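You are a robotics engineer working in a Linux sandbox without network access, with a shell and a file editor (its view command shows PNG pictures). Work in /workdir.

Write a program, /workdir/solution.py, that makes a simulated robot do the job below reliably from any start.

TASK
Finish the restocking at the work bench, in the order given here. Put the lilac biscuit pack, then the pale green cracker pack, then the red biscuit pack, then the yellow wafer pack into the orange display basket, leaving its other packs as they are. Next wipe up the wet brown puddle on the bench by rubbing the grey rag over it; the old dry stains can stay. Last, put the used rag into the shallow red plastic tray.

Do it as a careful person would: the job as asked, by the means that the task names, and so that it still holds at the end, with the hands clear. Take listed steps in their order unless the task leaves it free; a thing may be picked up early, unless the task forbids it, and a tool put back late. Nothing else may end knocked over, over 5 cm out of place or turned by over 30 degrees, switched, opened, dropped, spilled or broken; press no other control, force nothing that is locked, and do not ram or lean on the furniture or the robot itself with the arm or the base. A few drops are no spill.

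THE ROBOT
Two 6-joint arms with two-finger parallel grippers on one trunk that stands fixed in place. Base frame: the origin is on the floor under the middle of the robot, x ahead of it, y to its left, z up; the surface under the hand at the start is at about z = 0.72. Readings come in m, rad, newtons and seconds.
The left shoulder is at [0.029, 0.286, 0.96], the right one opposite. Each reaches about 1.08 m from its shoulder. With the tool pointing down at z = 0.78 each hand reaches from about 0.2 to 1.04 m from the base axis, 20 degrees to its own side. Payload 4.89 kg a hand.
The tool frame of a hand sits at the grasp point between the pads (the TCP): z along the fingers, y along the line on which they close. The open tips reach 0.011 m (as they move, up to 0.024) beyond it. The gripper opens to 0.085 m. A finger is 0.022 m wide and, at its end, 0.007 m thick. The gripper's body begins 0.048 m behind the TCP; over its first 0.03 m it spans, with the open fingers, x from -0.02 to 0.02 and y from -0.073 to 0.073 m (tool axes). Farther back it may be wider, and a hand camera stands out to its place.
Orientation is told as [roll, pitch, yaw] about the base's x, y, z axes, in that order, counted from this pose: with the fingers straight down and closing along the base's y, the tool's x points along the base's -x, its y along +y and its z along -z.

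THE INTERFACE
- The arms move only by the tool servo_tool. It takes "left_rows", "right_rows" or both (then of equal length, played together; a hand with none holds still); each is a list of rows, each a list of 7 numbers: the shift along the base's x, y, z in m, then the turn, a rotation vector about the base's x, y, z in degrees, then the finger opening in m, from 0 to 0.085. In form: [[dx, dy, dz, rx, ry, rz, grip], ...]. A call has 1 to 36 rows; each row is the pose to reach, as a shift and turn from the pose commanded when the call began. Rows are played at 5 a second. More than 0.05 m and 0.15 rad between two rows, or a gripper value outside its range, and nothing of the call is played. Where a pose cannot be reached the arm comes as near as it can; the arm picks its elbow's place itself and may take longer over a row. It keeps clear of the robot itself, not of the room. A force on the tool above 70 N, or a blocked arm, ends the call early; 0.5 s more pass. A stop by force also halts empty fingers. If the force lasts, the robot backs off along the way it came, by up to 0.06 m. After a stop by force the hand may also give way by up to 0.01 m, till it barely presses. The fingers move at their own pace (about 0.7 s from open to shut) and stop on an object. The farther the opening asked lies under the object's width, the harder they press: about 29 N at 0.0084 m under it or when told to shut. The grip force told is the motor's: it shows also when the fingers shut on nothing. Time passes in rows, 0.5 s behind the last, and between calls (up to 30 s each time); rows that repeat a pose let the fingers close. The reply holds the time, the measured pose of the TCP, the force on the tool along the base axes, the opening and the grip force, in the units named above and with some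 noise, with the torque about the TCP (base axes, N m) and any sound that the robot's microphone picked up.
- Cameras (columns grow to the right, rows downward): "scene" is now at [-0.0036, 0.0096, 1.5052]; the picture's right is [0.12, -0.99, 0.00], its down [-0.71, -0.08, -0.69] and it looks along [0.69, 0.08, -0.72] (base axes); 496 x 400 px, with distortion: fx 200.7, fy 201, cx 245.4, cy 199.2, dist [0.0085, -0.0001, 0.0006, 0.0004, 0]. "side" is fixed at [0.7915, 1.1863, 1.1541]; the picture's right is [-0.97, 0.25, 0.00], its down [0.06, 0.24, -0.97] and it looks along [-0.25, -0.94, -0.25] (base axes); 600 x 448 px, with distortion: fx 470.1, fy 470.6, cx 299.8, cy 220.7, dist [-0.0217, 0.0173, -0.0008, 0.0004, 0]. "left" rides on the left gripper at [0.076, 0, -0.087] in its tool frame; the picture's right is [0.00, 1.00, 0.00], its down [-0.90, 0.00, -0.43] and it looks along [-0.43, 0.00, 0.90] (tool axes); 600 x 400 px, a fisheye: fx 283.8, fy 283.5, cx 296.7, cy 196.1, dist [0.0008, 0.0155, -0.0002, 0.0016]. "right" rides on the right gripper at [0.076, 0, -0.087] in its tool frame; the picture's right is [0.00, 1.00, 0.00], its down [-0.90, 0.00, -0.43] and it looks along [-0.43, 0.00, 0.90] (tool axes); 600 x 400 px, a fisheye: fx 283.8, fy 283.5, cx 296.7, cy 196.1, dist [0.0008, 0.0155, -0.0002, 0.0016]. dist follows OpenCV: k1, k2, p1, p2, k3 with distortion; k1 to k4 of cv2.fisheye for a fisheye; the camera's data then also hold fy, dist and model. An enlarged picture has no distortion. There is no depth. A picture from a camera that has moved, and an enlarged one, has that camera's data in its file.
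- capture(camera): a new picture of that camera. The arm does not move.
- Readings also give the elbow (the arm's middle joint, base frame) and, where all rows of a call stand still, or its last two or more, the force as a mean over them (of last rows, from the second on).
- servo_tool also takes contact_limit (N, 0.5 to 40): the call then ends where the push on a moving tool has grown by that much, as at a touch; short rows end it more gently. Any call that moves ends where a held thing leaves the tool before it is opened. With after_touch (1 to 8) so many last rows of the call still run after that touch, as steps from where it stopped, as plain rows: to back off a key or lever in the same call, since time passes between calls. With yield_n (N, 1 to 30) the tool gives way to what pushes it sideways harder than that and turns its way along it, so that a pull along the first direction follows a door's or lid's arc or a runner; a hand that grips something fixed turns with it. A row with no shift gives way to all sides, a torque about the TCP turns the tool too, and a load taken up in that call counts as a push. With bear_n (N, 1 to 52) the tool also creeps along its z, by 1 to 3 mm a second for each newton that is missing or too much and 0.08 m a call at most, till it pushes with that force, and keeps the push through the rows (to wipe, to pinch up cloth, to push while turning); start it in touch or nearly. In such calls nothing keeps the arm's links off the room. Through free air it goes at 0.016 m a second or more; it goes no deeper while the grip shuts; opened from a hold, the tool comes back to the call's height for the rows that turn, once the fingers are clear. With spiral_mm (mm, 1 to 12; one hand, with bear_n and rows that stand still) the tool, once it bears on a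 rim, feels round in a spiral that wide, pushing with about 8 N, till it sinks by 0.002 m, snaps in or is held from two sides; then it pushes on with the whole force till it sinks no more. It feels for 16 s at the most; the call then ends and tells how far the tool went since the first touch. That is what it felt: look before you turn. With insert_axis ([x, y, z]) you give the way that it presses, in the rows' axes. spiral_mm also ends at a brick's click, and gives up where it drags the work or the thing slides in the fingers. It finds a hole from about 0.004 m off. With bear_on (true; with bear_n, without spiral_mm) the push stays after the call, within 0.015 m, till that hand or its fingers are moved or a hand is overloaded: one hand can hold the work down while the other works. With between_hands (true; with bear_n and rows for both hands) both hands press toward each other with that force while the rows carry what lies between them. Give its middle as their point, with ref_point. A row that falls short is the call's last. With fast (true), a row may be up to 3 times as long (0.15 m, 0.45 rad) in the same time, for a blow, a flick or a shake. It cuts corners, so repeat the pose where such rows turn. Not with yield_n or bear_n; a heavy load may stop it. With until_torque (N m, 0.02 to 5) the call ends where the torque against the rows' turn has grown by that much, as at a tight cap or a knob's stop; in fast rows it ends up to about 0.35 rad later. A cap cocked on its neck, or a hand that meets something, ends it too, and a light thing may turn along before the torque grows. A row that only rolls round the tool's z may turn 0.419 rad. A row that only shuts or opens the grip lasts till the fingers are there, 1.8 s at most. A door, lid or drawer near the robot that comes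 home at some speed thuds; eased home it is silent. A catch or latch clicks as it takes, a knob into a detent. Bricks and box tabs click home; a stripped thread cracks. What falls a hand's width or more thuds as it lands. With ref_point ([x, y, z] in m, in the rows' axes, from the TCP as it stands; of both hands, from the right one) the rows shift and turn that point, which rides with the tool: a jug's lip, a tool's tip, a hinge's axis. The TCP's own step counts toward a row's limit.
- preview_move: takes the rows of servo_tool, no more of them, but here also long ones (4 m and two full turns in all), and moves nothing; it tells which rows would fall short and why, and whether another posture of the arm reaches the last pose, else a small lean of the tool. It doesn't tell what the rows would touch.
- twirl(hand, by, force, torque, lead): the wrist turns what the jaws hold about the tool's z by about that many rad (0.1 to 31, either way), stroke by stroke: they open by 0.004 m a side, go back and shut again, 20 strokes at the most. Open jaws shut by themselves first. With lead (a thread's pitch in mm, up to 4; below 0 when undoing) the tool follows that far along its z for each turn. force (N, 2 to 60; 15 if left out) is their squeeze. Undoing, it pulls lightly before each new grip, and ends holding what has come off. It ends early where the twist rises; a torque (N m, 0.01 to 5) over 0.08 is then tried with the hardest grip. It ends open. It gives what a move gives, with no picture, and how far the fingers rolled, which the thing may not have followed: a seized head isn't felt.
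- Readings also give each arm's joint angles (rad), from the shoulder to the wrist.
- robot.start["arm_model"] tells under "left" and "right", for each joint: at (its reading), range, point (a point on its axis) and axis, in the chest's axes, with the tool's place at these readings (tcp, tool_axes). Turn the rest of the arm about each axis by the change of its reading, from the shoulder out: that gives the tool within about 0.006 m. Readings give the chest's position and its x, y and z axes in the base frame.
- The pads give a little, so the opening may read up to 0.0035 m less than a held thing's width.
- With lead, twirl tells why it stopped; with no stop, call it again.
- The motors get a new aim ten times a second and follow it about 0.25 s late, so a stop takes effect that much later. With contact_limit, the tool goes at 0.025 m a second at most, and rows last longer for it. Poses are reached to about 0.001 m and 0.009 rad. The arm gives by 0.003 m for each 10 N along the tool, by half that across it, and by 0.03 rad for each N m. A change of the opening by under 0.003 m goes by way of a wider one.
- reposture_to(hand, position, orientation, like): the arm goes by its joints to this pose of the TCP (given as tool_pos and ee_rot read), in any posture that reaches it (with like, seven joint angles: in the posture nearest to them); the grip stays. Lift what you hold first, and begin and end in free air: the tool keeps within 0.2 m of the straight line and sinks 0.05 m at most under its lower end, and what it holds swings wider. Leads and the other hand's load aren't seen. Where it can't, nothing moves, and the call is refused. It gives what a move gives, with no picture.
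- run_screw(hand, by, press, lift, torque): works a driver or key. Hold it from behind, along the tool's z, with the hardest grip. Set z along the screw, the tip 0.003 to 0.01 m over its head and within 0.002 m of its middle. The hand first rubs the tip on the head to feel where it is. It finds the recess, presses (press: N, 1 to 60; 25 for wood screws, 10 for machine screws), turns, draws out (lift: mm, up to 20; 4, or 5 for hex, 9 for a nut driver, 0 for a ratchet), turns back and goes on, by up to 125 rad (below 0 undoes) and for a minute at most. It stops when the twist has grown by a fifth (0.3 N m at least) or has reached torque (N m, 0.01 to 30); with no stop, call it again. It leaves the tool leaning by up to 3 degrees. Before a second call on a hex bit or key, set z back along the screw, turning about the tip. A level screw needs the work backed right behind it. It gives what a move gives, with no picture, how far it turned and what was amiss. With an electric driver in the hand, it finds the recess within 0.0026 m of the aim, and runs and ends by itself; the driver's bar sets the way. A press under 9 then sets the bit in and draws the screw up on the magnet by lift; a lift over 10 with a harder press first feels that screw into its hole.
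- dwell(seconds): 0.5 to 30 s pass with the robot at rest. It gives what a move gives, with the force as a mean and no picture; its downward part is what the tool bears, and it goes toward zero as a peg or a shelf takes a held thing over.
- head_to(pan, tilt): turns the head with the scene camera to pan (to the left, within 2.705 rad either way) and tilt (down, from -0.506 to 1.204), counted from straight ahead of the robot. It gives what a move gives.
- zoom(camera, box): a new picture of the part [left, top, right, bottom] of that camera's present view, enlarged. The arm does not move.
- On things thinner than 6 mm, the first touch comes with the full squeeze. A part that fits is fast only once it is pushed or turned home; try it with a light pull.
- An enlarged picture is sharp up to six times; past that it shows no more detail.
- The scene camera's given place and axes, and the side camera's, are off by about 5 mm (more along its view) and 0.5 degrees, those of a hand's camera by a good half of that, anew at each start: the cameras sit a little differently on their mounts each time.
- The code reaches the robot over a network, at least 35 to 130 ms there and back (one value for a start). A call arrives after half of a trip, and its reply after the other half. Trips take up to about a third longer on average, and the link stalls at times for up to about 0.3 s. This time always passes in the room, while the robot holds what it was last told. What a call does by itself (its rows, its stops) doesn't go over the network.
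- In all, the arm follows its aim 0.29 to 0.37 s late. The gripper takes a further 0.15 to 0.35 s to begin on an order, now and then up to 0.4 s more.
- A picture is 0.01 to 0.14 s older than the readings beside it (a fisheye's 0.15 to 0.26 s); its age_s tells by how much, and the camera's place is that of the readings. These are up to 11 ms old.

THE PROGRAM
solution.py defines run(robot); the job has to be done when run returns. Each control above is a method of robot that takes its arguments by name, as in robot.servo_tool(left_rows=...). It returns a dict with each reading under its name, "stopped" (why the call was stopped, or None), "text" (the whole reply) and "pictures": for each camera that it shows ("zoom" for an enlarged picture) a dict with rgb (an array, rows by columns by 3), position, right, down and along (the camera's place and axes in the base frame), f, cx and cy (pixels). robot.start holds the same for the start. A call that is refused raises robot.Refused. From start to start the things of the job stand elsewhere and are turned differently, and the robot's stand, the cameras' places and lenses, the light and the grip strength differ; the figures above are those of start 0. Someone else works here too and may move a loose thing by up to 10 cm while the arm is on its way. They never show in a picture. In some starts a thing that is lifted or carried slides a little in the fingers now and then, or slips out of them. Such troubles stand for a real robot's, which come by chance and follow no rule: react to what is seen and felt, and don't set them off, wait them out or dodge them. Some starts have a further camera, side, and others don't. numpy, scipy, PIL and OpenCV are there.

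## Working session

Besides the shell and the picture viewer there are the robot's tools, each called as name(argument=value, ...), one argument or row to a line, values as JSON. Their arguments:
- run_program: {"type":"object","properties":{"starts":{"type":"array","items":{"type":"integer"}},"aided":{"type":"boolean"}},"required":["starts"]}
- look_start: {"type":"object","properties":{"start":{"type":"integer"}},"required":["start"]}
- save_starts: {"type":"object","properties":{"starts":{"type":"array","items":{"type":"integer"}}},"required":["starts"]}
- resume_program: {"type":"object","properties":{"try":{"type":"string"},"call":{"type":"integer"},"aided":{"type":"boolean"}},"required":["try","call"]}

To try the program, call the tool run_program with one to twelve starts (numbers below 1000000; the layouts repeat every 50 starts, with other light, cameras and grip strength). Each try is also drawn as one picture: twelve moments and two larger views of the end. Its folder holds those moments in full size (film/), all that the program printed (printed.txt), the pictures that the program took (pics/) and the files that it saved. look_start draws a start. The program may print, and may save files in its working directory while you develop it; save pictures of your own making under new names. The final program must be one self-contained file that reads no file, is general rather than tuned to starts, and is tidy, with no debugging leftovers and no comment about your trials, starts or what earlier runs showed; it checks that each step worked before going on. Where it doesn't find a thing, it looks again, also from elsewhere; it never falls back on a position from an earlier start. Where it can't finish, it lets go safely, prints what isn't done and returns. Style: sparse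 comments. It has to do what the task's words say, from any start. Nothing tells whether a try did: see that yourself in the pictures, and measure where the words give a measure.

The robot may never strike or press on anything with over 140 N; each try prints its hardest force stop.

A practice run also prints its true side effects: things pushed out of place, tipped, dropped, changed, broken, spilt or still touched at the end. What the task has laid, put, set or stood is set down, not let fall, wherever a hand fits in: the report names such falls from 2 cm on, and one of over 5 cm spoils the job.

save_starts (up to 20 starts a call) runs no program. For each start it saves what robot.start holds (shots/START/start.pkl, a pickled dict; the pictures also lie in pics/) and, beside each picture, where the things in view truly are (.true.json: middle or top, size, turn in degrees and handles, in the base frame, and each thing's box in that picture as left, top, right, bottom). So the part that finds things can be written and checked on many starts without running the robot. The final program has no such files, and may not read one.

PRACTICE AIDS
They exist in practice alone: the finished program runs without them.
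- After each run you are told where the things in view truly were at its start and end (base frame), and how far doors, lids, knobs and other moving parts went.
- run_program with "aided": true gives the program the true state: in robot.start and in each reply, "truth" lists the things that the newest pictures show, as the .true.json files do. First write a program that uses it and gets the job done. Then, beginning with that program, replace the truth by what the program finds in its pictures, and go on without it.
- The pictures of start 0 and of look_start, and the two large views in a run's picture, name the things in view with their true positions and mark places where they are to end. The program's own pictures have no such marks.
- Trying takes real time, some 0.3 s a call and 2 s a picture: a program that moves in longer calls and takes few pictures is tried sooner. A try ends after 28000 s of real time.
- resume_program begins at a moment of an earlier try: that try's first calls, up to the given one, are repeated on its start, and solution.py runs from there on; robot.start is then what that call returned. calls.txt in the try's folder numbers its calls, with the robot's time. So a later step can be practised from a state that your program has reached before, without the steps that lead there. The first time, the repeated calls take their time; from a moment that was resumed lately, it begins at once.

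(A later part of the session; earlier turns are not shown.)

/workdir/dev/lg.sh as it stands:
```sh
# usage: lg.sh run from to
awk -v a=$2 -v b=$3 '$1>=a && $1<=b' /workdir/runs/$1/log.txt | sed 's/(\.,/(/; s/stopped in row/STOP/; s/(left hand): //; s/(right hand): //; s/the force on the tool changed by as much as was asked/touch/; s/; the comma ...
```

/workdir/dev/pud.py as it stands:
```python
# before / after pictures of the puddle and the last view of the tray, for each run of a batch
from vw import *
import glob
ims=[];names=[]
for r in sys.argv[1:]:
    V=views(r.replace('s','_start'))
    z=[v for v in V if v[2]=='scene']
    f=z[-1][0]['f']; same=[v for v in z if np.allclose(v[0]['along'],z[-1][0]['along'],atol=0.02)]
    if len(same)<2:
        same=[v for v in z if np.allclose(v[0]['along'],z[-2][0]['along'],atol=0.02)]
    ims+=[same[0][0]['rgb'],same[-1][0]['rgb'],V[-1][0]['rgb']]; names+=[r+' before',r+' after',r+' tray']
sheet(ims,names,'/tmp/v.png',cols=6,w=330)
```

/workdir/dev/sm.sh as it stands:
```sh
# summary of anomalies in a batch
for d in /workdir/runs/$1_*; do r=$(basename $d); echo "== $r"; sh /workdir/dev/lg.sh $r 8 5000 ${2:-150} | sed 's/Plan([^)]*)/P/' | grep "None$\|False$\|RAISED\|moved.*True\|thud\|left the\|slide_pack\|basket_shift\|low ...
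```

run_program(
  starts=[56,106,138,110,53,54,55,57,58,59,61,62],
)

```text
start 56: the program ran to its end; ended at 277 s after 116 calls; force stops 0; side effects: none; picture: runs/025_start56/film.png
truly, at the start (base frame, m): tea biscuit pack middle [0.573, 0.002, 0.725], turned -154.0 degrees; orange display basket top [1.01, 0.018, 0.726], turned 90.0 degrees; cracker pack middle [0.546, -0.279, 0.725], turned -108.0 degrees; cream biscuit pack middle [0.348, -0.381, 0.727], turned -156.0 degrees; wafer pack middle [0.796, -0.349, 0.725], turned 165.0 degrees; dust rag middle [0.726, 0.387, 0.733], its own corners [[0.728, 0.364, 0.723], [0.596, 0.393, 0.723], [0.79, 0.52, 0.724], [0.815, 0.287, 0.725]], 62% lying open; red tray top [0.413, 0.506, 0.724], turned 11.0 degrees
truly, at the end (base frame, m): tea biscuit pack middle [0.964, 0.044, 0.731], turned -73.0 degrees; orange display basket top [1.01, 0.018, 0.726], turned 90.0 degrees; cracker pack middle [0.962, 0.045, 0.742], turned -71.0 degrees; cream biscuit pack middle [0.96, 0.043, 0.754], turned -157.0 degrees; wafer pack middle [0.962, 0.045, 0.765], turned 33.0 degrees; dust rag middle [0.421, 0.51, 0.746], its own corners [[0.438, 0.497, 0.737], [0.35, 0.5, 0.727], [0.433, 0.505, 0.727], [0.492, 0.468, 0.727]], 26% lying open; red tray top [0.413, 0.506, 0.724], turned 11.0 degrees; plastic tray middle [0.413, 0.506, 0.734], turned 11.0 degrees; sponge middle [0.42, -0.72, 0.736]; crisp bag middle [0.725, -0.59, 0.745], turned 94.0 degrees; cake bar middle [0.65, -0.75, 0.733], turned 96.0 degrees; cardboard tray middle [0.726, -0.665, 0.759], turned 90.0 degrees

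start 106: the program ran to its end; ended at 266 s after 109 calls; force stops 0; side effects: none; picture: runs/025_start106/film.png
truly, at the start (base frame, m): tea biscuit pack middle [0.573, 0.002, 0.725], turned -154.0 degrees; orange display basket top [1.01, 0.018, 0.726], turned 90.0 degrees; cracker pack middle [0.546, -0.279, 0.725], turned -108.0 degrees; cream biscuit pack middle [0.348, -0.381, 0.727], turned -156.0 degrees; wafer pack middle [0.796, -0.349, 0.725], turned 165.0 degrees; dust rag middle [0.726, 0.387, 0.733], its own corners [[0.728, 0.364, 0.723], [0.596, 0.393, 0.723], [0.79, 0.52, 0.724], [0.815, 0.287, 0.725]], 62% lying open; red tray top [0.413, 0.506, 0.724], turned 11.0 degrees; crisp bag middle [0.725, -0.59, 0.745], turned 94.0 degrees
truly, at the end (base frame, m): tea biscuit pack middle [0.96, 0.039, 0.731], turned -69.0 degrees; cracker pack middle [0.959, 0.043, 0.742], turned -72.0 degrees; cream biscuit pack middle [0.959, 0.044, 0.754], turned 5.0 degrees; wafer pack middle [0.961, 0.044, 0.765], turned 34.0 degrees; dust rag middle [0.425, 0.51, 0.743], its own corners [[0.423, 0.491, 0.727], [0.366, 0.517, 0.726], [0.428, 0.512, 0.727], [0.499, 0.452, 0.729]], 28% lying open; red tray top [0.413, 0.506, 0.724], turned 11.0 degrees; plastic tray middle [0.413, 0.506, 0.734], turned 11.0 degrees; sponge middle [0.42, -0.72, 0.736]; crisp bag middle [0.725, -0.59, 0.745], turned 94.0 degrees; cake bar middle [0.65, -0.75, 0.733], turned 96.0 degrees; cardboard tray middle [0.726, -0.665, 0.759], turned 90.0 degrees

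start 138: the program ran to its end; ended at 301 s after 119 calls; force stops 0; side effects: none; picture: runs/025_start138/film.png
truly, at the start (base frame, m): tea biscuit pack middle [0.756, -0.142, 0.725], turned -105.0 degrees; orange display basket top [1.01, -0.032, 0.726], turned 90.0 degrees; cracker pack middle [0.367, -0.265, 0.725], turned 158.0 degrees; cream biscuit pack middle [0.56, -0.467, 0.727], turned -72.0 degrees; wafer pack middle [0.724, -0.266, 0.725], turned -29.0 degrees; dust rag middle [0.726, 0.337, 0.733], its own corners [[0.728, 0.314, 0.723], [0.596, 0.342, 0.723], [0.79, 0.469, 0.724], [0.815, 0.236, 0.725]], 62% lying open; red tray top [0.414, 0.358, 0.724], turned 133.0 degrees; crisp bag middle [0.725, -0.64, 0.745], turned 94.0 degrees; cardboard tray middle [0.726, -0.715, 0.759], turned 90.0 degrees
truly, at the end (base frame, m): tea biscuit pack middle [0.963, -0.006, 0.731], turned -125.0 degrees; cracker pack middle [0.966, -0.003, 0.742], turned 46.0 degrees; cream biscuit pack middle [0.965, 0.0, 0.754], turned 38.0 degrees; wafer pack middle [0.964, -0.001, 0.765], turned -148.0 degrees; dust rag middle [0.429, 0.347, 0.745], its own corners [[0.433, 0.326, 0.732], [0.37, 0.375, 0.726], [0.427, 0.343, 0.727], [0.427, 0.26, 0.727]], 27% lying open; red tray top [0.414, 0.358, 0.724], turned 133.0 degrees; sponge middle [0.42, -0.77, 0.736]; plastic tray middle [0.414, 0.358, 0.734], turned 133.0 degrees; crisp bag middle [0.725, -0.64, 0.745], turned 94.0 degrees; cardboard tray middle [0.726, -0.715, 0.759], turned 90.0 degrees

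start 110: the program ran to its end; ended at 434 s after 167 calls; force stops 0; side effects: none; picture: runs/025_start110/film.png
truly, at the start (base frame, m): tea biscuit pack middle [0.708, 0.053, 0.725], turned 94.0 degrees; orange display basket top [0.96, -0.032, 0.726], turned 90.0 degrees; cracker pack middle [0.476, -0.462, 0.725], turned 46.0 degrees; cream biscuit pack middle [0.426, -0.107, 0.727], turned -3.0 degrees; wafer pack middle [0.654, -0.234, 0.725], turned 62.0 degrees; dust rag middle [0.676, 0.337, 0.733], its own corners [[0.678, 0.314, 0.723], [0.546, 0.343, 0.723], [0.74, 0.47, 0.724], [0.765, 0.237, 0.725]], 62% lying open; red tray top [0.388, 0.444, 0.724], turned 41.0 degrees
truly, at the end (base frame, m): tea biscuit pack middle [0.932, 0.005, 0.731], turned 124.0 degrees; orange display basket top [0.96, -0.032, 0.726], turned 90.0 degrees; cracker pack middle [0.928, -0.004, 0.742], turned 90.0 degrees; cream biscuit pack middle [1.005, 0.071, 0.732], turned 153.0 degrees; wafer pack middle [0.93, 0.002, 0.752], turned -143.0 degrees; dust rag middle [0.398, 0.451, 0.742], its own corners [[0.415, 0.421, 0.737], [0.338, 0.444, 0.727], [0.409, 0.43, 0.727], [0.487, 0.431, 0.731]], 30% lying open; red tray top [0.388, 0.444, 0.724], turned 41.0 degrees; plastic tray middle [0.388, 0.444, 0.734], turned 41.0 degrees; crisp bag middle [0.675, -0.64, 0.745], turned 94.0 degrees; sponge middle [0.37, -0.77, 0.736]; cardboard tray middle [0.676, -0.715, 0.759], turned 90.0 degrees; cake bar middle [0.6, -0.8, 0.733], turned 96.0 degrees

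start 53: the program ran to its end; ended at 266 s after 111 calls; force stops 0; side effects: none; picture: runs/025_start53/film.png
truly, at the start (base frame, m): tea biscuit pack middle [0.654, -0.05, 0.725], turned 177.0 degrees; cracker pack middle [0.49, -0.339, 0.725], turned 61.0 degrees; cream biscuit pack middle [0.429, -0.533, 0.727], turned 44.0 degrees; wafer pack middle [0.693, -0.171, 0.725], turned 131.0 degrees; dust rag middle [0.676, 0.287, 0.733], its own corners [[0.678, 0.264, 0.723], [0.546, 0.293, 0.723], [0.74, 0.42, 0.724], [0.765, 0.187, 0.725]], 62% lying open; red tray top [0.387, 0.376, 0.724], turned 7.0 degrees
truly, at the end (base frame, m): tea biscuit pack middle [0.919, -0.057, 0.731], turned 92.0 degrees; cracker pack middle [0.908, -0.056, 0.742], turned 93.0 degrees; cream biscuit pack middle [0.916, -0.057, 0.754], turned 163.0 degrees; wafer pack middle [0.99, 0.035, 0.73], turned -179.0 degrees; dust rag middle [0.395, 0.381, 0.75], its own corners [[0.406, 0.357, 0.738], [0.336, 0.394, 0.727], [0.394, 0.358, 0.726], [0.453, 0.319, 0.727]], 24% lying open; red tray top [0.387, 0.376, 0.724], turned 7.0 degrees; plastic tray middle [0.387, 0.376, 0.734], turned 7.0 degrees; crisp bag middle [0.675, -0.69, 0.745], turned 94.0 degrees; sponge middle [0.37, -0.82, 0.736]; cardboard tray middle [0.676, -0.765, 0.759], turned 90.0 degrees

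start 54: the program ran to its end; ended at 426 s after 161 calls; force stops 0; side effects: none; picture: runs/025_start54/film.png
truly, at the start (base frame, m): tea biscuit pack middle [0.68, 0.092, 0.725], turned 146.0 degrees; orange display basket top [1.01, 0.018, 0.726], turned 90.0 degrees; cracker pack middle [0.469, -0.15, 0.725], turned 52.0 degrees; cream biscuit pack middle [0.34, -0.028, 0.727], turned 88.0 degrees; wafer pack middle [0.65, -0.287, 0.725], turned -129.0 degrees; dust rag middle [0.726, 0.387, 0.733], its own corners [[0.728, 0.364, 0.723], [0.596, 0.393, 0.723], [0.79, 0.52, 0.724], [0.815, 0.287, 0.725]], 62% lying open; red tray top [0.426, 0.374, 0.724], turned 78.0 degrees
truly, at the end (base frame, m): tea biscuit pack middle [0.953, 0.047, 0.731], turned 103.0 degrees; orange display basket top [1.01, 0.018, 0.726], turned 90.0 degrees; cracker pack middle [0.957, 0.044, 0.742], turned 106.0 degrees; cream biscuit pack middle [0.956, 0.044, 0.754], turned 10.0 degrees; wafer pack middle [1.045, 0.115, 0.73], turned -23.0 degrees; dust rag middle [0.429, 0.379, 0.747], its own corners [[0.436, 0.389, 0.741], [0.409, 0.316, 0.727], [0.457, 0.369, 0.726], [0.506, 0.427, 0.727]], 25% lying open; red tray top [0.426, 0.374, 0.724], turned 78.0 degrees; sponge middle [0.42, -0.72, 0.736]; plastic tray middle [0.426, 0.374, 0.734], turned 78.0 degrees; crisp bag middle [0.725, -0.59, 0.745], turned 94.0 degrees; cake bar middle [0.65, -0.75, 0.733], turned 96.0 degrees; cardboard tray middle [0.726, -0.665, 0.759], turned 90.0 degrees

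start 55: the program ran to its end; ended at 296 s after 126 calls; force stops 0; side effects: none; picture: runs/025_start55/film.png
truly, at the start (base frame, m): tea biscuit pack middle [0.607, -0.031, 0.725], turned 22.0 degrees; orange display basket top [1.01, 0.018, 0.726], turned 90.0 degrees; cracker pack middle [0.499, -0.326, 0.725], turned 13.0 degrees; cream biscuit pack middle [0.364, -0.367, 0.727], turned -166.0 degrees; wafer pack middle [0.774, -0.336, 0.725], turned 96.0 degrees; dust rag middle [0.726, 0.387, 0.733], its own corners [[0.728, 0.364, 0.723], [0.596, 0.392, 0.723], [0.79, 0.519, 0.724], [0.815, 0.286, 0.725]], 62% lying open; red tray top [0.464, 0.5, 0.724], turned -105.0 degrees
truly, at the end (base frame, m): tea biscuit pack middle [0.969, 0.047, 0.731], turned 104.0 degrees; cracker pack middle [0.958, 0.04, 0.742], turned -72.0 degrees; cream biscuit pack middle [0.963, 0.043, 0.754], turned -169.0 degrees; wafer pack middle [0.967, 0.044, 0.765], turned 33.0 degrees; dust rag middle [0.463, 0.511, 0.746], its own corners [[0.474, 0.52, 0.737], [0.425, 0.46, 0.727], [0.461, 0.51, 0.727], [0.536, 0.544, 0.728]], 25% lying open; red tray top [0.464, 0.5, 0.724], turned -105.0 degrees; plastic tray middle [0.464, 0.5, 0.734], turned -105.0 degrees; sponge middle [0.42, -0.72, 0.736]; crisp bag middle [0.725, -0.59, 0.745], turned 94.0 degrees; cake bar middle [0.65, -0.75, 0.733], turned 96.0 degrees; cardboard tray middle [0.726, -0.665, 0.759], turned 90.0 degrees

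start 57: the program ran to its end; ended at 311 s after 132 calls; force stops 0; side effects: none; picture: runs/025_start57/film.png
truly, at the start (base frame, m): tea biscuit pack middle [0.674, -0.179, 0.725], turned 129.0 degrees; orange display basket top [0.96, -0.032, 0.726], turned 90.0 degrees; cracker pack middle [0.352, -0.113, 0.725], turned -114.0 degrees; cream biscuit pack middle [0.341, -0.472, 0.727], turned -55.0 degrees; wafer pack middle [0.679, -0.059, 0.725], turned -164.0 degrees; dust rag middle [0.676, 0.337, 0.733], its own corners [[0.678, 0.314, 0.723], [0.546, 0.342, 0.723], [0.74, 0.469, 0.724], [0.765, 0.236, 0.725]], 62% lying open; red tray top [0.372, 0.391, 0.724], turned 167.0 degrees
truly, at the end (base frame, m): tea biscuit pack middle [0.93, 0.0, 0.731], turned 124.0 degrees; orange display basket top [0.96, -0.032, 0.726], turned 90.0 degrees; cracker pack middle [0.991, 0.084, 0.731], turned -169.0 degrees; cream biscuit pack middle [0.936, -0.004, 0.743], turned 164.0 degrees; wafer pack middle [0.988, 0.071, 0.741], turned 136.0 degrees; dust rag middle [0.38, 0.387, 0.746], its own corners [[0.386, 0.375, 0.741], [0.321, 0.418, 0.727], [0.368, 0.379, 0.726], [0.41, 0.313, 0.727]], 26% lying open; red tray top [0.372, 0.391, 0.724], turned 168.0 degrees; crisp bag middle [0.675, -0.64, 0.745], turned 94.0 degrees; plastic tray middle [0.372, 0.391, 0.734], turned 168.0 degrees; sponge middle [0.37, -0.77, 0.736]; cardboard tray middle [0.676, -0.715, 0.759], turned 90.0 degrees; cake bar middle [0.6, -0.8, 0.733], turned 96.0 degrees

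start 58: the program ran to its end; ended at 315 s after 125 calls; force stops 0; side effects: none; picture: runs/025_start58/film.png
truly, at the start (base frame, m): tea biscuit pack middle [0.715, 0.13, 0.725], turned -50.0 degrees; orange display basket top [1.01, 0.018, 0.726], turned 90.0 degrees; cracker pack middle [0.374, -0.364, 0.725], turned -86.0 degrees; cream biscuit pack middle [0.466, -0.141, 0.727], turned -81.0 degrees; wafer pack middle [0.651, -0.317, 0.725], turned 176.0 degrees; dust rag middle [0.726, 0.387, 0.733], its own corners [[0.728, 0.364, 0.723], [0.596, 0.392, 0.723], [0.79, 0.519, 0.724], [0.815, 0.286, 0.725]], 62% lying open; red tray top [0.423, 0.396, 0.724], turned -117.0 degrees
truly, at the end (base frame, m): tea biscuit pack middle [0.969, 0.043, 0.731], turned -67.0 degrees; orange display basket top [1.01, 0.018, 0.726], turned 90.0 degrees; cracker pack middle [0.969, 0.044, 0.742], turned -62.0 degrees; cream biscuit pack middle [0.967, 0.04, 0.754], turned 180.0 degrees; wafer pack middle [1.048, 0.13, 0.73], turned -176.0 degrees; dust rag middle [0.426, 0.411, 0.747], its own corners [[0.445, 0.412, 0.742], [0.388, 0.365, 0.727], [0.44, 0.399, 0.727], [0.511, 0.438, 0.728]], 26% lying open; red tray top [0.423, 0.396, 0.724], turned -117.0 degrees; sponge middle [0.42, -0.72, 0.736]; plastic tray middle [0.423, 0.396, 0.734], turned -117.0 degrees; crisp bag middle [0.725, -0.59, 0.745], turned 94.0 degrees; cake bar middle [0.65, -0.75, 0.733], turned 96.0 degrees; cardboard tray middle [0.726, -0.665, 0.759], turned 90.0 degrees

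start 59: the program ran to its end; ended at 255 s after 109 calls; force stops 0; side effects: none; picture: runs/025_start59/film.png
truly, at the start (base frame, m): tea biscuit pack middle [0.666, 0.026, 0.725], turned 121.0 degrees; orange display basket top [1.01, -0.082, 0.726], turned 90.0 degrees; cracker pack middle [0.5, -0.348, 0.725], turned -115.0 degrees; cream biscuit pack middle [0.375, -0.279, 0.727], turned -94.0 degrees; wafer pack middle [0.658, -0.167, 0.725], turned 75.0 degrees; dust rag middle [0.726, 0.287, 0.733], its own corners [[0.728, 0.264, 0.723], [0.596, 0.292, 0.723], [0.79, 0.419, 0.724], [0.815, 0.186, 0.725]], 62% lying open; red tray top [0.495, 0.353, 0.724], turned 88.0 degrees
truly, at the end (base frame, m): tea biscuit pack middle [0.96, -0.058, 0.731], turned 93.0 degrees; cracker pack middle [0.954, -0.063, 0.742], turned -87.0 degrees; cream biscuit pack middle [0.959, -0.061, 0.754], turned -16.0 degrees; wafer pack middle [0.959, -0.06, 0.765], turned 180.0 degrees; dust rag middle [0.49, 0.364, 0.746], its own corners [[0.513, 0.363, 0.727], [0.466, 0.321, 0.726], [0.489, 0.359, 0.727], [0.562, 0.399, 0.728]], 25% lying open; red tray top [0.495, 0.353, 0.724], turned 87.0 degrees; plastic tray middle [0.495, 0.353, 0.734], turned 87.0 degrees; sponge middle [0.42, -0.82, 0.736]; crisp bag middle [0.725, -0.69, 0.745], turned 94.0 degrees

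start 61: the program ran to its end; ended at 258 s after 111 calls; force stops 0; side effects: none; picture: runs/025_start61/film.png
truly, at the start (base frame, m): tea biscuit pack middle [0.701, 0.054, 0.725], turned -76.0 degrees; cracker pack middle [0.36, -0.347, 0.725], turned -103.0 degrees; cream biscuit pack middle [0.492, -0.423, 0.727], turned 169.0 degrees; wafer pack middle [0.645, -0.342, 0.725], turned 66.0 degrees; dust rag middle [0.726, 0.387, 0.733], its own corners [[0.728, 0.364, 0.723], [0.596, 0.393, 0.723], [0.79, 0.52, 0.724], [0.815, 0.287, 0.725]], 62% lying open; red tray top [0.389, 0.484, 0.724], turned -78.0 degrees
truly, at the end (base frame, m): tea biscuit pack middle [0.963, 0.042, 0.731], turned -69.0 degrees; cracker pack middle [0.961, 0.042, 0.742], turned -71.0 degrees; cream biscuit pack middle [0.96, 0.042, 0.754], turned -173.0 degrees; wafer pack middle [1.044, 0.138, 0.73], turned -177.0 degrees; dust rag middle [0.386, 0.491, 0.748], its own corners [[0.398, 0.501, 0.734], [0.385, 0.431, 0.727], [0.395, 0.51, 0.727], [0.427, 0.579, 0.727]], 25% lying open; red tray top [0.389, 0.484, 0.724], turned -78.0 degrees; plastic tray middle [0.389, 0.484, 0.734], turned -78.0 degrees; sponge middle [0.42, -0.72, 0.736]; crisp bag middle [0.725, -0.59, 0.745], turned 94.0 degrees; cake bar middle [0.65, -0.75, 0.733], turned 96.0 degrees; cardboard tray middle [0.726, -0.665, 0.759], turned 90.0 degrees

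start 62: the program ran to its end; ended at 271 s after 116 calls; force stops 0; side effects: none; picture: runs/025_start62/film.png
truly, at the start (base frame, m): tea biscuit pack middle [0.577, -0.032, 0.725], turned -140.0 degrees; orange display basket top [0.96, -0.082, 0.726], turned 90.0 degrees; cracker pack middle [0.394, -0.137, 0.725], turned -138.0 degrees; cream biscuit pack middle [0.492, -0.49, 0.727], turned 99.0 degrees; wafer pack middle [0.565, -0.29, 0.725], turned 135.0 degrees; dust rag middle [0.676, 0.287, 0.733], its own corners [[0.678, 0.264, 0.723], [0.546, 0.293, 0.723], [0.74, 0.42, 0.724], [0.765, 0.187, 0.725]], 62% lying open; red tray top [0.345, 0.392, 0.724], turned -111.0 degrees
truly, at the end (base frame, m): tea biscuit pack middle [0.953, -0.047, 0.731], turned 147.0 degrees; cracker pack middle [0.95, -0.04, 0.742], turned -116.0 degrees; cream biscuit pack middle [0.955, -0.041, 0.754], turned -143.0 degrees; wafer pack middle [0.951, -0.044, 0.765], turned -158.0 degrees; dust rag middle [0.351, 0.409, 0.746], its own corners [[0.363, 0.418, 0.74], [0.3, 0.376, 0.727], [0.363, 0.412, 0.727], [0.436, 0.418, 0.735]], 28% lying open; red tray top [0.345, 0.392, 0.724], turned -111.0 degrees; crisp bag middle [0.675, -0.69, 0.745], turned 94.0 degrees; plastic tray middle [0.345, 0.392, 0.734], turned -111.0 degrees; sponge middle [0.37, -0.82, 0.736]; cardboard tray middle [0.676, -0.765, 0.759], turned 90.0 degrees
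```

```bash
cd /workdir/dev && sh sm.sh 025; grep -l leant ../runs/025_*/printed.txt ../runs/025_*/log.txt; wc -l p1_vision.py p2_plan.py p3_job.py
```

```text
== 025_start106
  20.3 find_on_bench (V0,dark red,0.6000) -> None
  20.3 find_on_bench (V1,dark red,0.6000) -> None
  20.3 find_on_bench (V3,dark red,0.6000) -> None
  20.3 find_on_bench (V4,dark red,0.6000) -> None
 186.4 find_on_bench (V24,dark red,0.5500) -> None
 203.1 find_on_bench (V27,dark red,0.4000) -> None
 263.6 find_on_bench (V30,dark red,0.5500) -> None
== 025_start110
  61.2 slide_pack (lilac) -> True
  85.3   play left 15  [0.716 0.048 0.961] [-0.011 0.232 1.682] err181 F [-4.0, 0.3, 2.1] w 0.0004 13.3 STOP 10 the held thing left the tool
  85.3 lay (lilac,P(0.2327,0.0006)) RAISED Lost()
 139.9 pick (green,P) -> None
 156.6 pick (green,P) -> None
 222.4   play left 29  [0.752 -0.024 0.960] [-0.115 0.202 1.482] err232 F [-2.5, -1.1, 1.4] w 0.0 17.1 heard: thud STOP 22 the held thing left the too
 222.4 lay (red,P(0.1524,0.0108)) RAISED Lost()
 293.6   play left 28  [0.733 -0.080 0.955] [-0.078 0.285 0.574] err2 F [0.4, 0.0, 0.3] w 0.0001 19.0 heard: thud STOP 28 the held thing left the tool
 293.6 lay (yellow,P(0.2508,0.0019)) RAISED Lost()
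 350.7 find_on_bench (V37,dark red,0.5500) -> None
== 025_start138
  68.5 slide_pack (lilac) -> True
 226.6 find_on_bench (V26,dark red,0.5500) -> None
== 025_start53
 184.8 find_on_bench (V24,dark red,0.5500) -> None
== 025_start54
  20.2 find_on_bench (V0,red,0.7500,.,None) -> None
  49.8   play left 16  [0.817 0.079 0.959] [-0.120 0.141 2.131] err105 F [-0.7, -0.4, 1.3] w 0.0 14.9 heard: thud STOP 13 the held thing left the tool
  49.8 lay (lilac,P(0.1461,0.0011)) RAISED Lost()
  77.8   play left 16  [0.693 0.098 0.925] [-0.004 0.234 2.496] err240 F [0.3, -0.1, 0.2] w 0.0 17.1 STOP 8 the held thing left the tool
  77.8 lay (lilac,P(0.2336,0.0042)) RAISED Lost()
 214.6   play left 26  [0.862 -0.017 0.955] [0.000 -0.284 -0.815] err194 F [0.0, 0.0, -1.1] w 0.0 16.4 heard: thud STOP 20 the held thing left the too
 214.6 lay (yellow,P(-0.2293,-0.0323)) RAISED Lost()
 248.2 slide_pack (yellow) -> True
 285.9 slide_pack (yellow) -> True
 343.1 find_on_bench (V36,dark red,0.5500) -> None
== 025_start55
  82.1   play left 26  [0.502 -0.315 0.923] [0.007 -0.295 -2.915] err574 F [0.2, -0.2, 0.7] w 0.0 23.0 STOP 8 the held thing left the tool
  82.1 lay (green,P(-0.3010,0.0002)) RAISED Lost()
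 217.1 find_on_bench (V27,dark red,0.5500) -> None
 232.9 find_on_bench (V30,dark red,0.4000) -> None
== 025_start56
  98.0 pick (red,P) -> None
 109.8 pick (red,P) -> None
 202.9 find_on_bench (V26,dark red,0.5500) -> None
 218.3 find_on_bench (V29,dark red,0.4000) -> None
== 025_start57
 167.9   play left 18  [0.663 -0.064 0.920] [-0.005 -0.321 0.276] err329 F [1.1, -1.1, 1.0] w 0.0 22.1 STOP 8 the held thing left the tool
 167.9 lay (yellow,P(-0.3153,-0.0102)) RAISED Lost()
 231.3 find_on_bench (V29,dark red,0.5500) -> None
== 025_start58
  83.7   play left 27  [0.397 -0.340 0.957] [0.003 -0.333 -1.487] err662 F [-0.9, -2.2, 0.4] w 0.0 29.0 STOP 10 the held thing left the tool
  83.7 lay (green,P(-0.3313,-0.0001)) RAISED Lost()
 106.6 pick (green,P) -> None
 231.0 find_on_bench (V28,dark red,0.5500) -> None
== 025_start59
== 025_start61
  20.2 find_on_bench (V0,red,0.7500,.,None) -> None
  68.2 pick (green,P) -> None
 180.2 find_on_bench (V26,dark red,0.5500) -> None
 196.4 find_on_bench (V29,dark red,0.4000) -> None
== 025_start62
  18.7 find_on_bench (V0,dark red,0.5500) -> None
  18.7 find_on_bench (V0,dark red,0.6000) -> None
  18.7 find_on_bench (V1,dark red,0.6000) -> None
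  18.7 find_on_bench (V3,dark red,0.6000) -> None
 104.1 pick (red,P) -> None
 190.3 find_on_bench (V26,dark red,0.5500) -> None
 248.6 find_on_bench (V31,dark red,0.4000) -> None
  628 p1_vision.py
  296 p2_plan.py
  706 p3_job.py
 1630 total
```

```bash
cd /workdir/dev && python3 pud.py 025s56 025s106 025s138 025s110 025s53 025s54; cp /tmp/v.png /tmp/v1.png; python3 pud.py 025s55 025s57 025s58 025s59 025s61 025s62; cp /tmp/v.png /tmp/v2.png
```

```text
(no output)
```

View /tmp/v1.png

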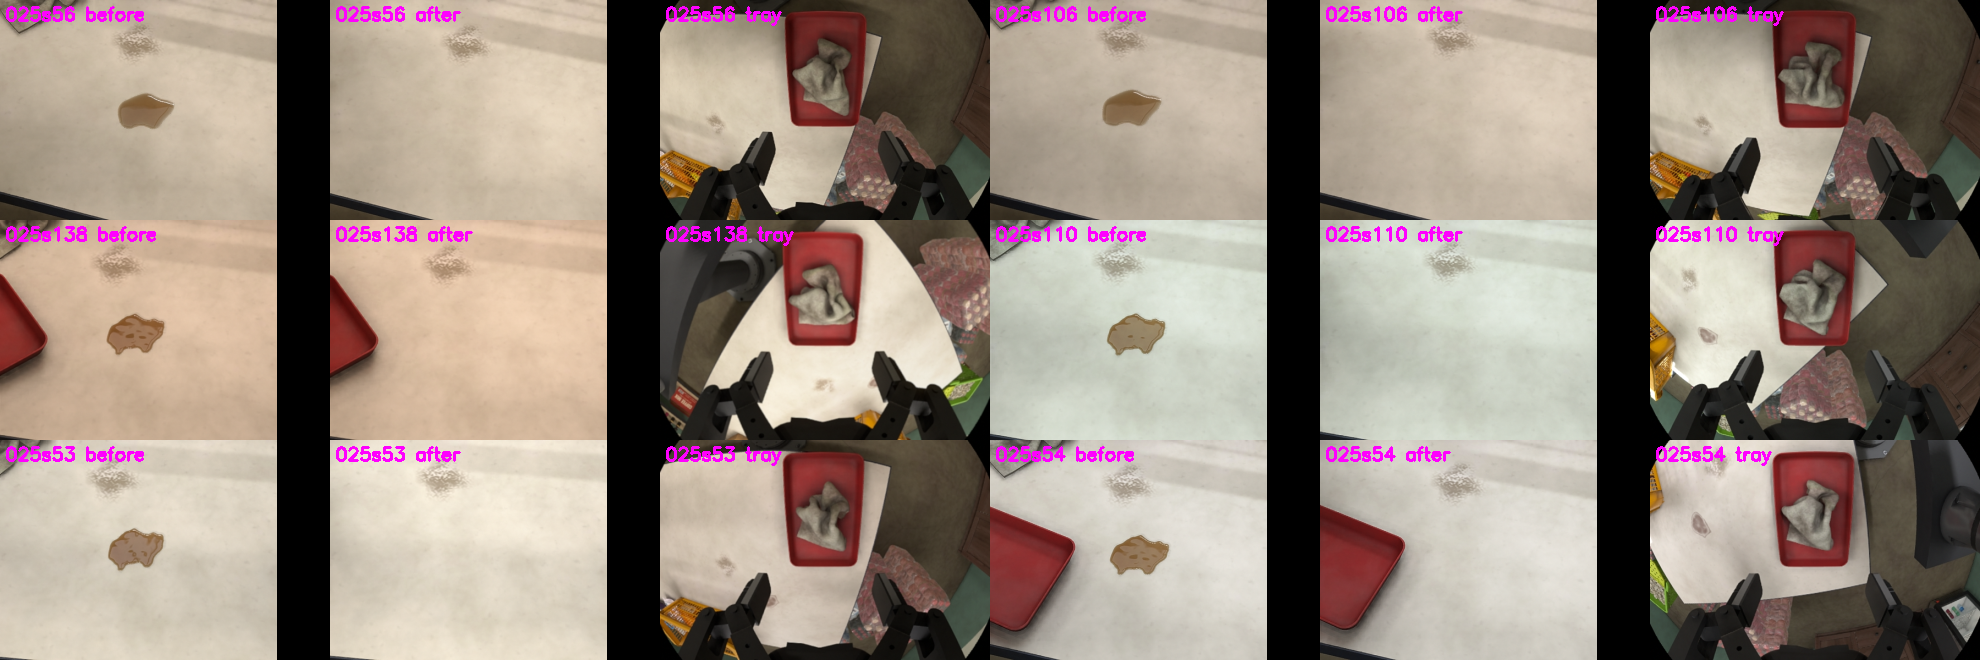

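View /tmp/v2.png

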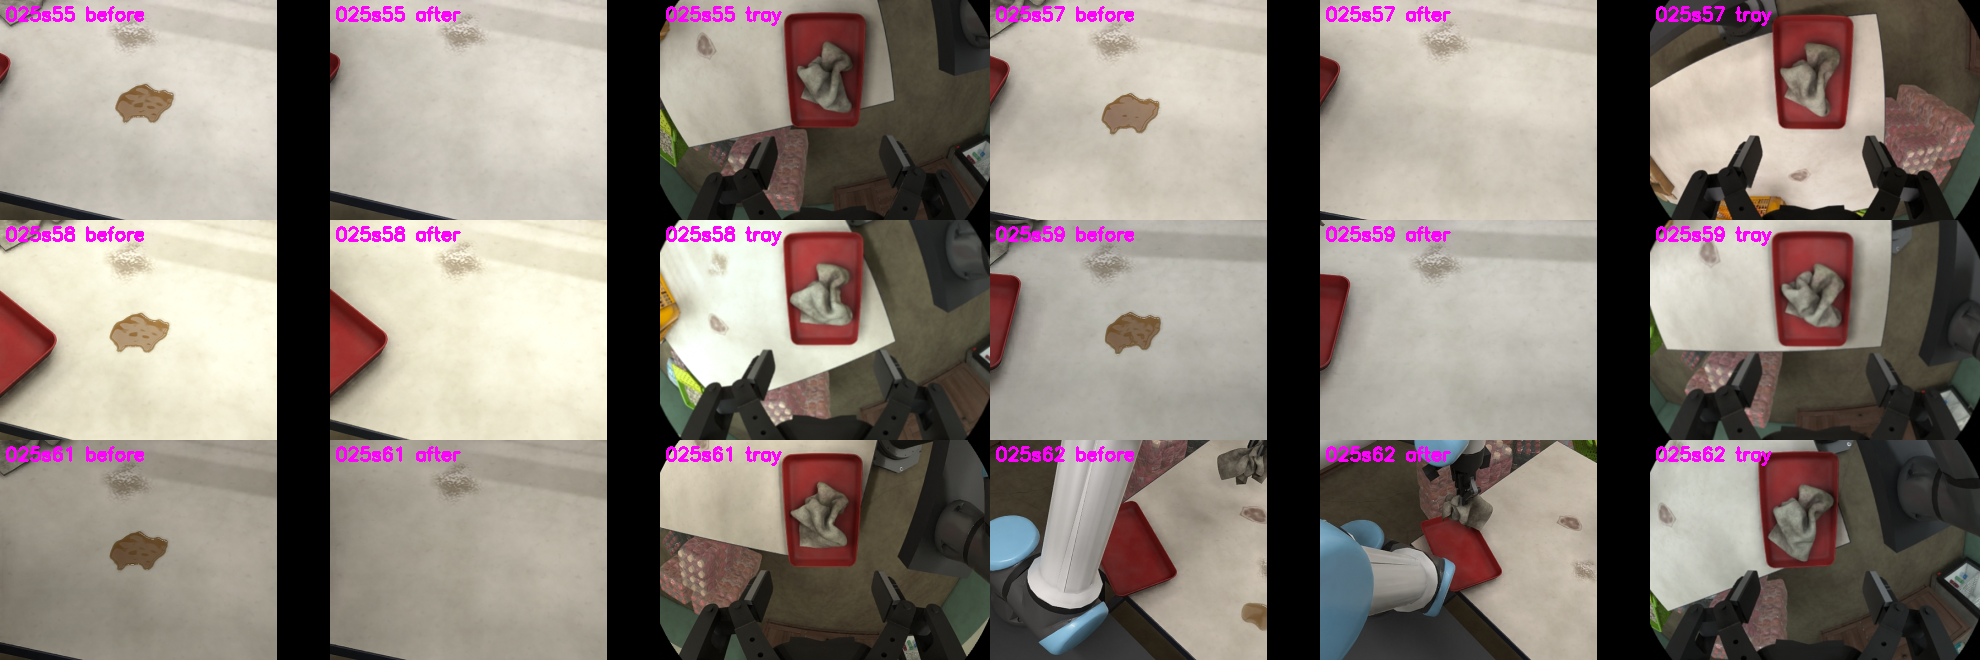

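```bash
cd /workdir/dev && sh lg.sh 025_start62 180 280 200 | grep -v "  play" | head -60; cat pud.py
```

```text
 181.2 find_puddle (V24) -> arr(615, 2)
 190.3 find_on_bench (V26,dark red,0.5500) -> None
 190.3 find_rag (V26,[0.349 0.391 1.211]) -> (arr(5015, 2),arr(2900, 2),[0.665 0.288])
 193.3 find_rag (V27,[0.349 0.391 1.211]) -> (arr(4035, 2),arr(2190, 2),[0.663 0.291])
 198.5 bared_share (V28,arr(4035, 2)) -> 0.0000
 202.8 take_rag (left) -> None
 206.9 find_on_bench (V29,dark red,0.4000) -> ([0.346 0.399 1.214],0.7200,0.5412,1.4427)
 244.3 rub (left,arr(615, 2)) -> None
 245.8 wipe (.) -> None
 248.6 find_on_bench (V31,dark red,0.4000) -> None
 250.7 find_on_bench (V32,dark red,0.4000) -> ([0.346 0.400 1.204],0.7200,0.6273,1.4877)
 266.6 lay_rag (left) -> None
 266.6 find_on_bench (V33,dark red,0.5500) -> ([0.345 0.393 1.200],0.7200,0.9960,2.4465)
 266.6 find_rag (V33,[0.345 0.393 1.200]) -> (arr(2532, 2),arr(1152, 2),[0.339 0.410])
 266.6 stow_rag (.) -> None
 270.8 let_go (.) -> None
 270.8 cpu 45.805161958 todo []
# before / after pictures of the puddle and the last view of the tray, for each run of a batch
from vw import *
import glob
ims=[];names=[]
for r in sys.argv[1:]:
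    V=views(r.replace('s','_start'))
    z=[v for v in V if v[2]=='scene']
    f=z[-1][0]['f']; same=[v for v in z if np.allclose(v[0]['along'],z[-1][0]['along'],atol=0.02)]
    if len(same)<2:
        same=[v for v in z if np.allclose(v[0]['along'],z[-2][0]['along'],atol=0.02)]
    ims+=[same[0][0]['rgb'],same[-1][0]['rgb'],V[-1][0]['rgb']]; names+=[r+' before',r+' after',r+' tray']
sheet(ims,names,'/tmp/v.png',cols=6,w=330)
```

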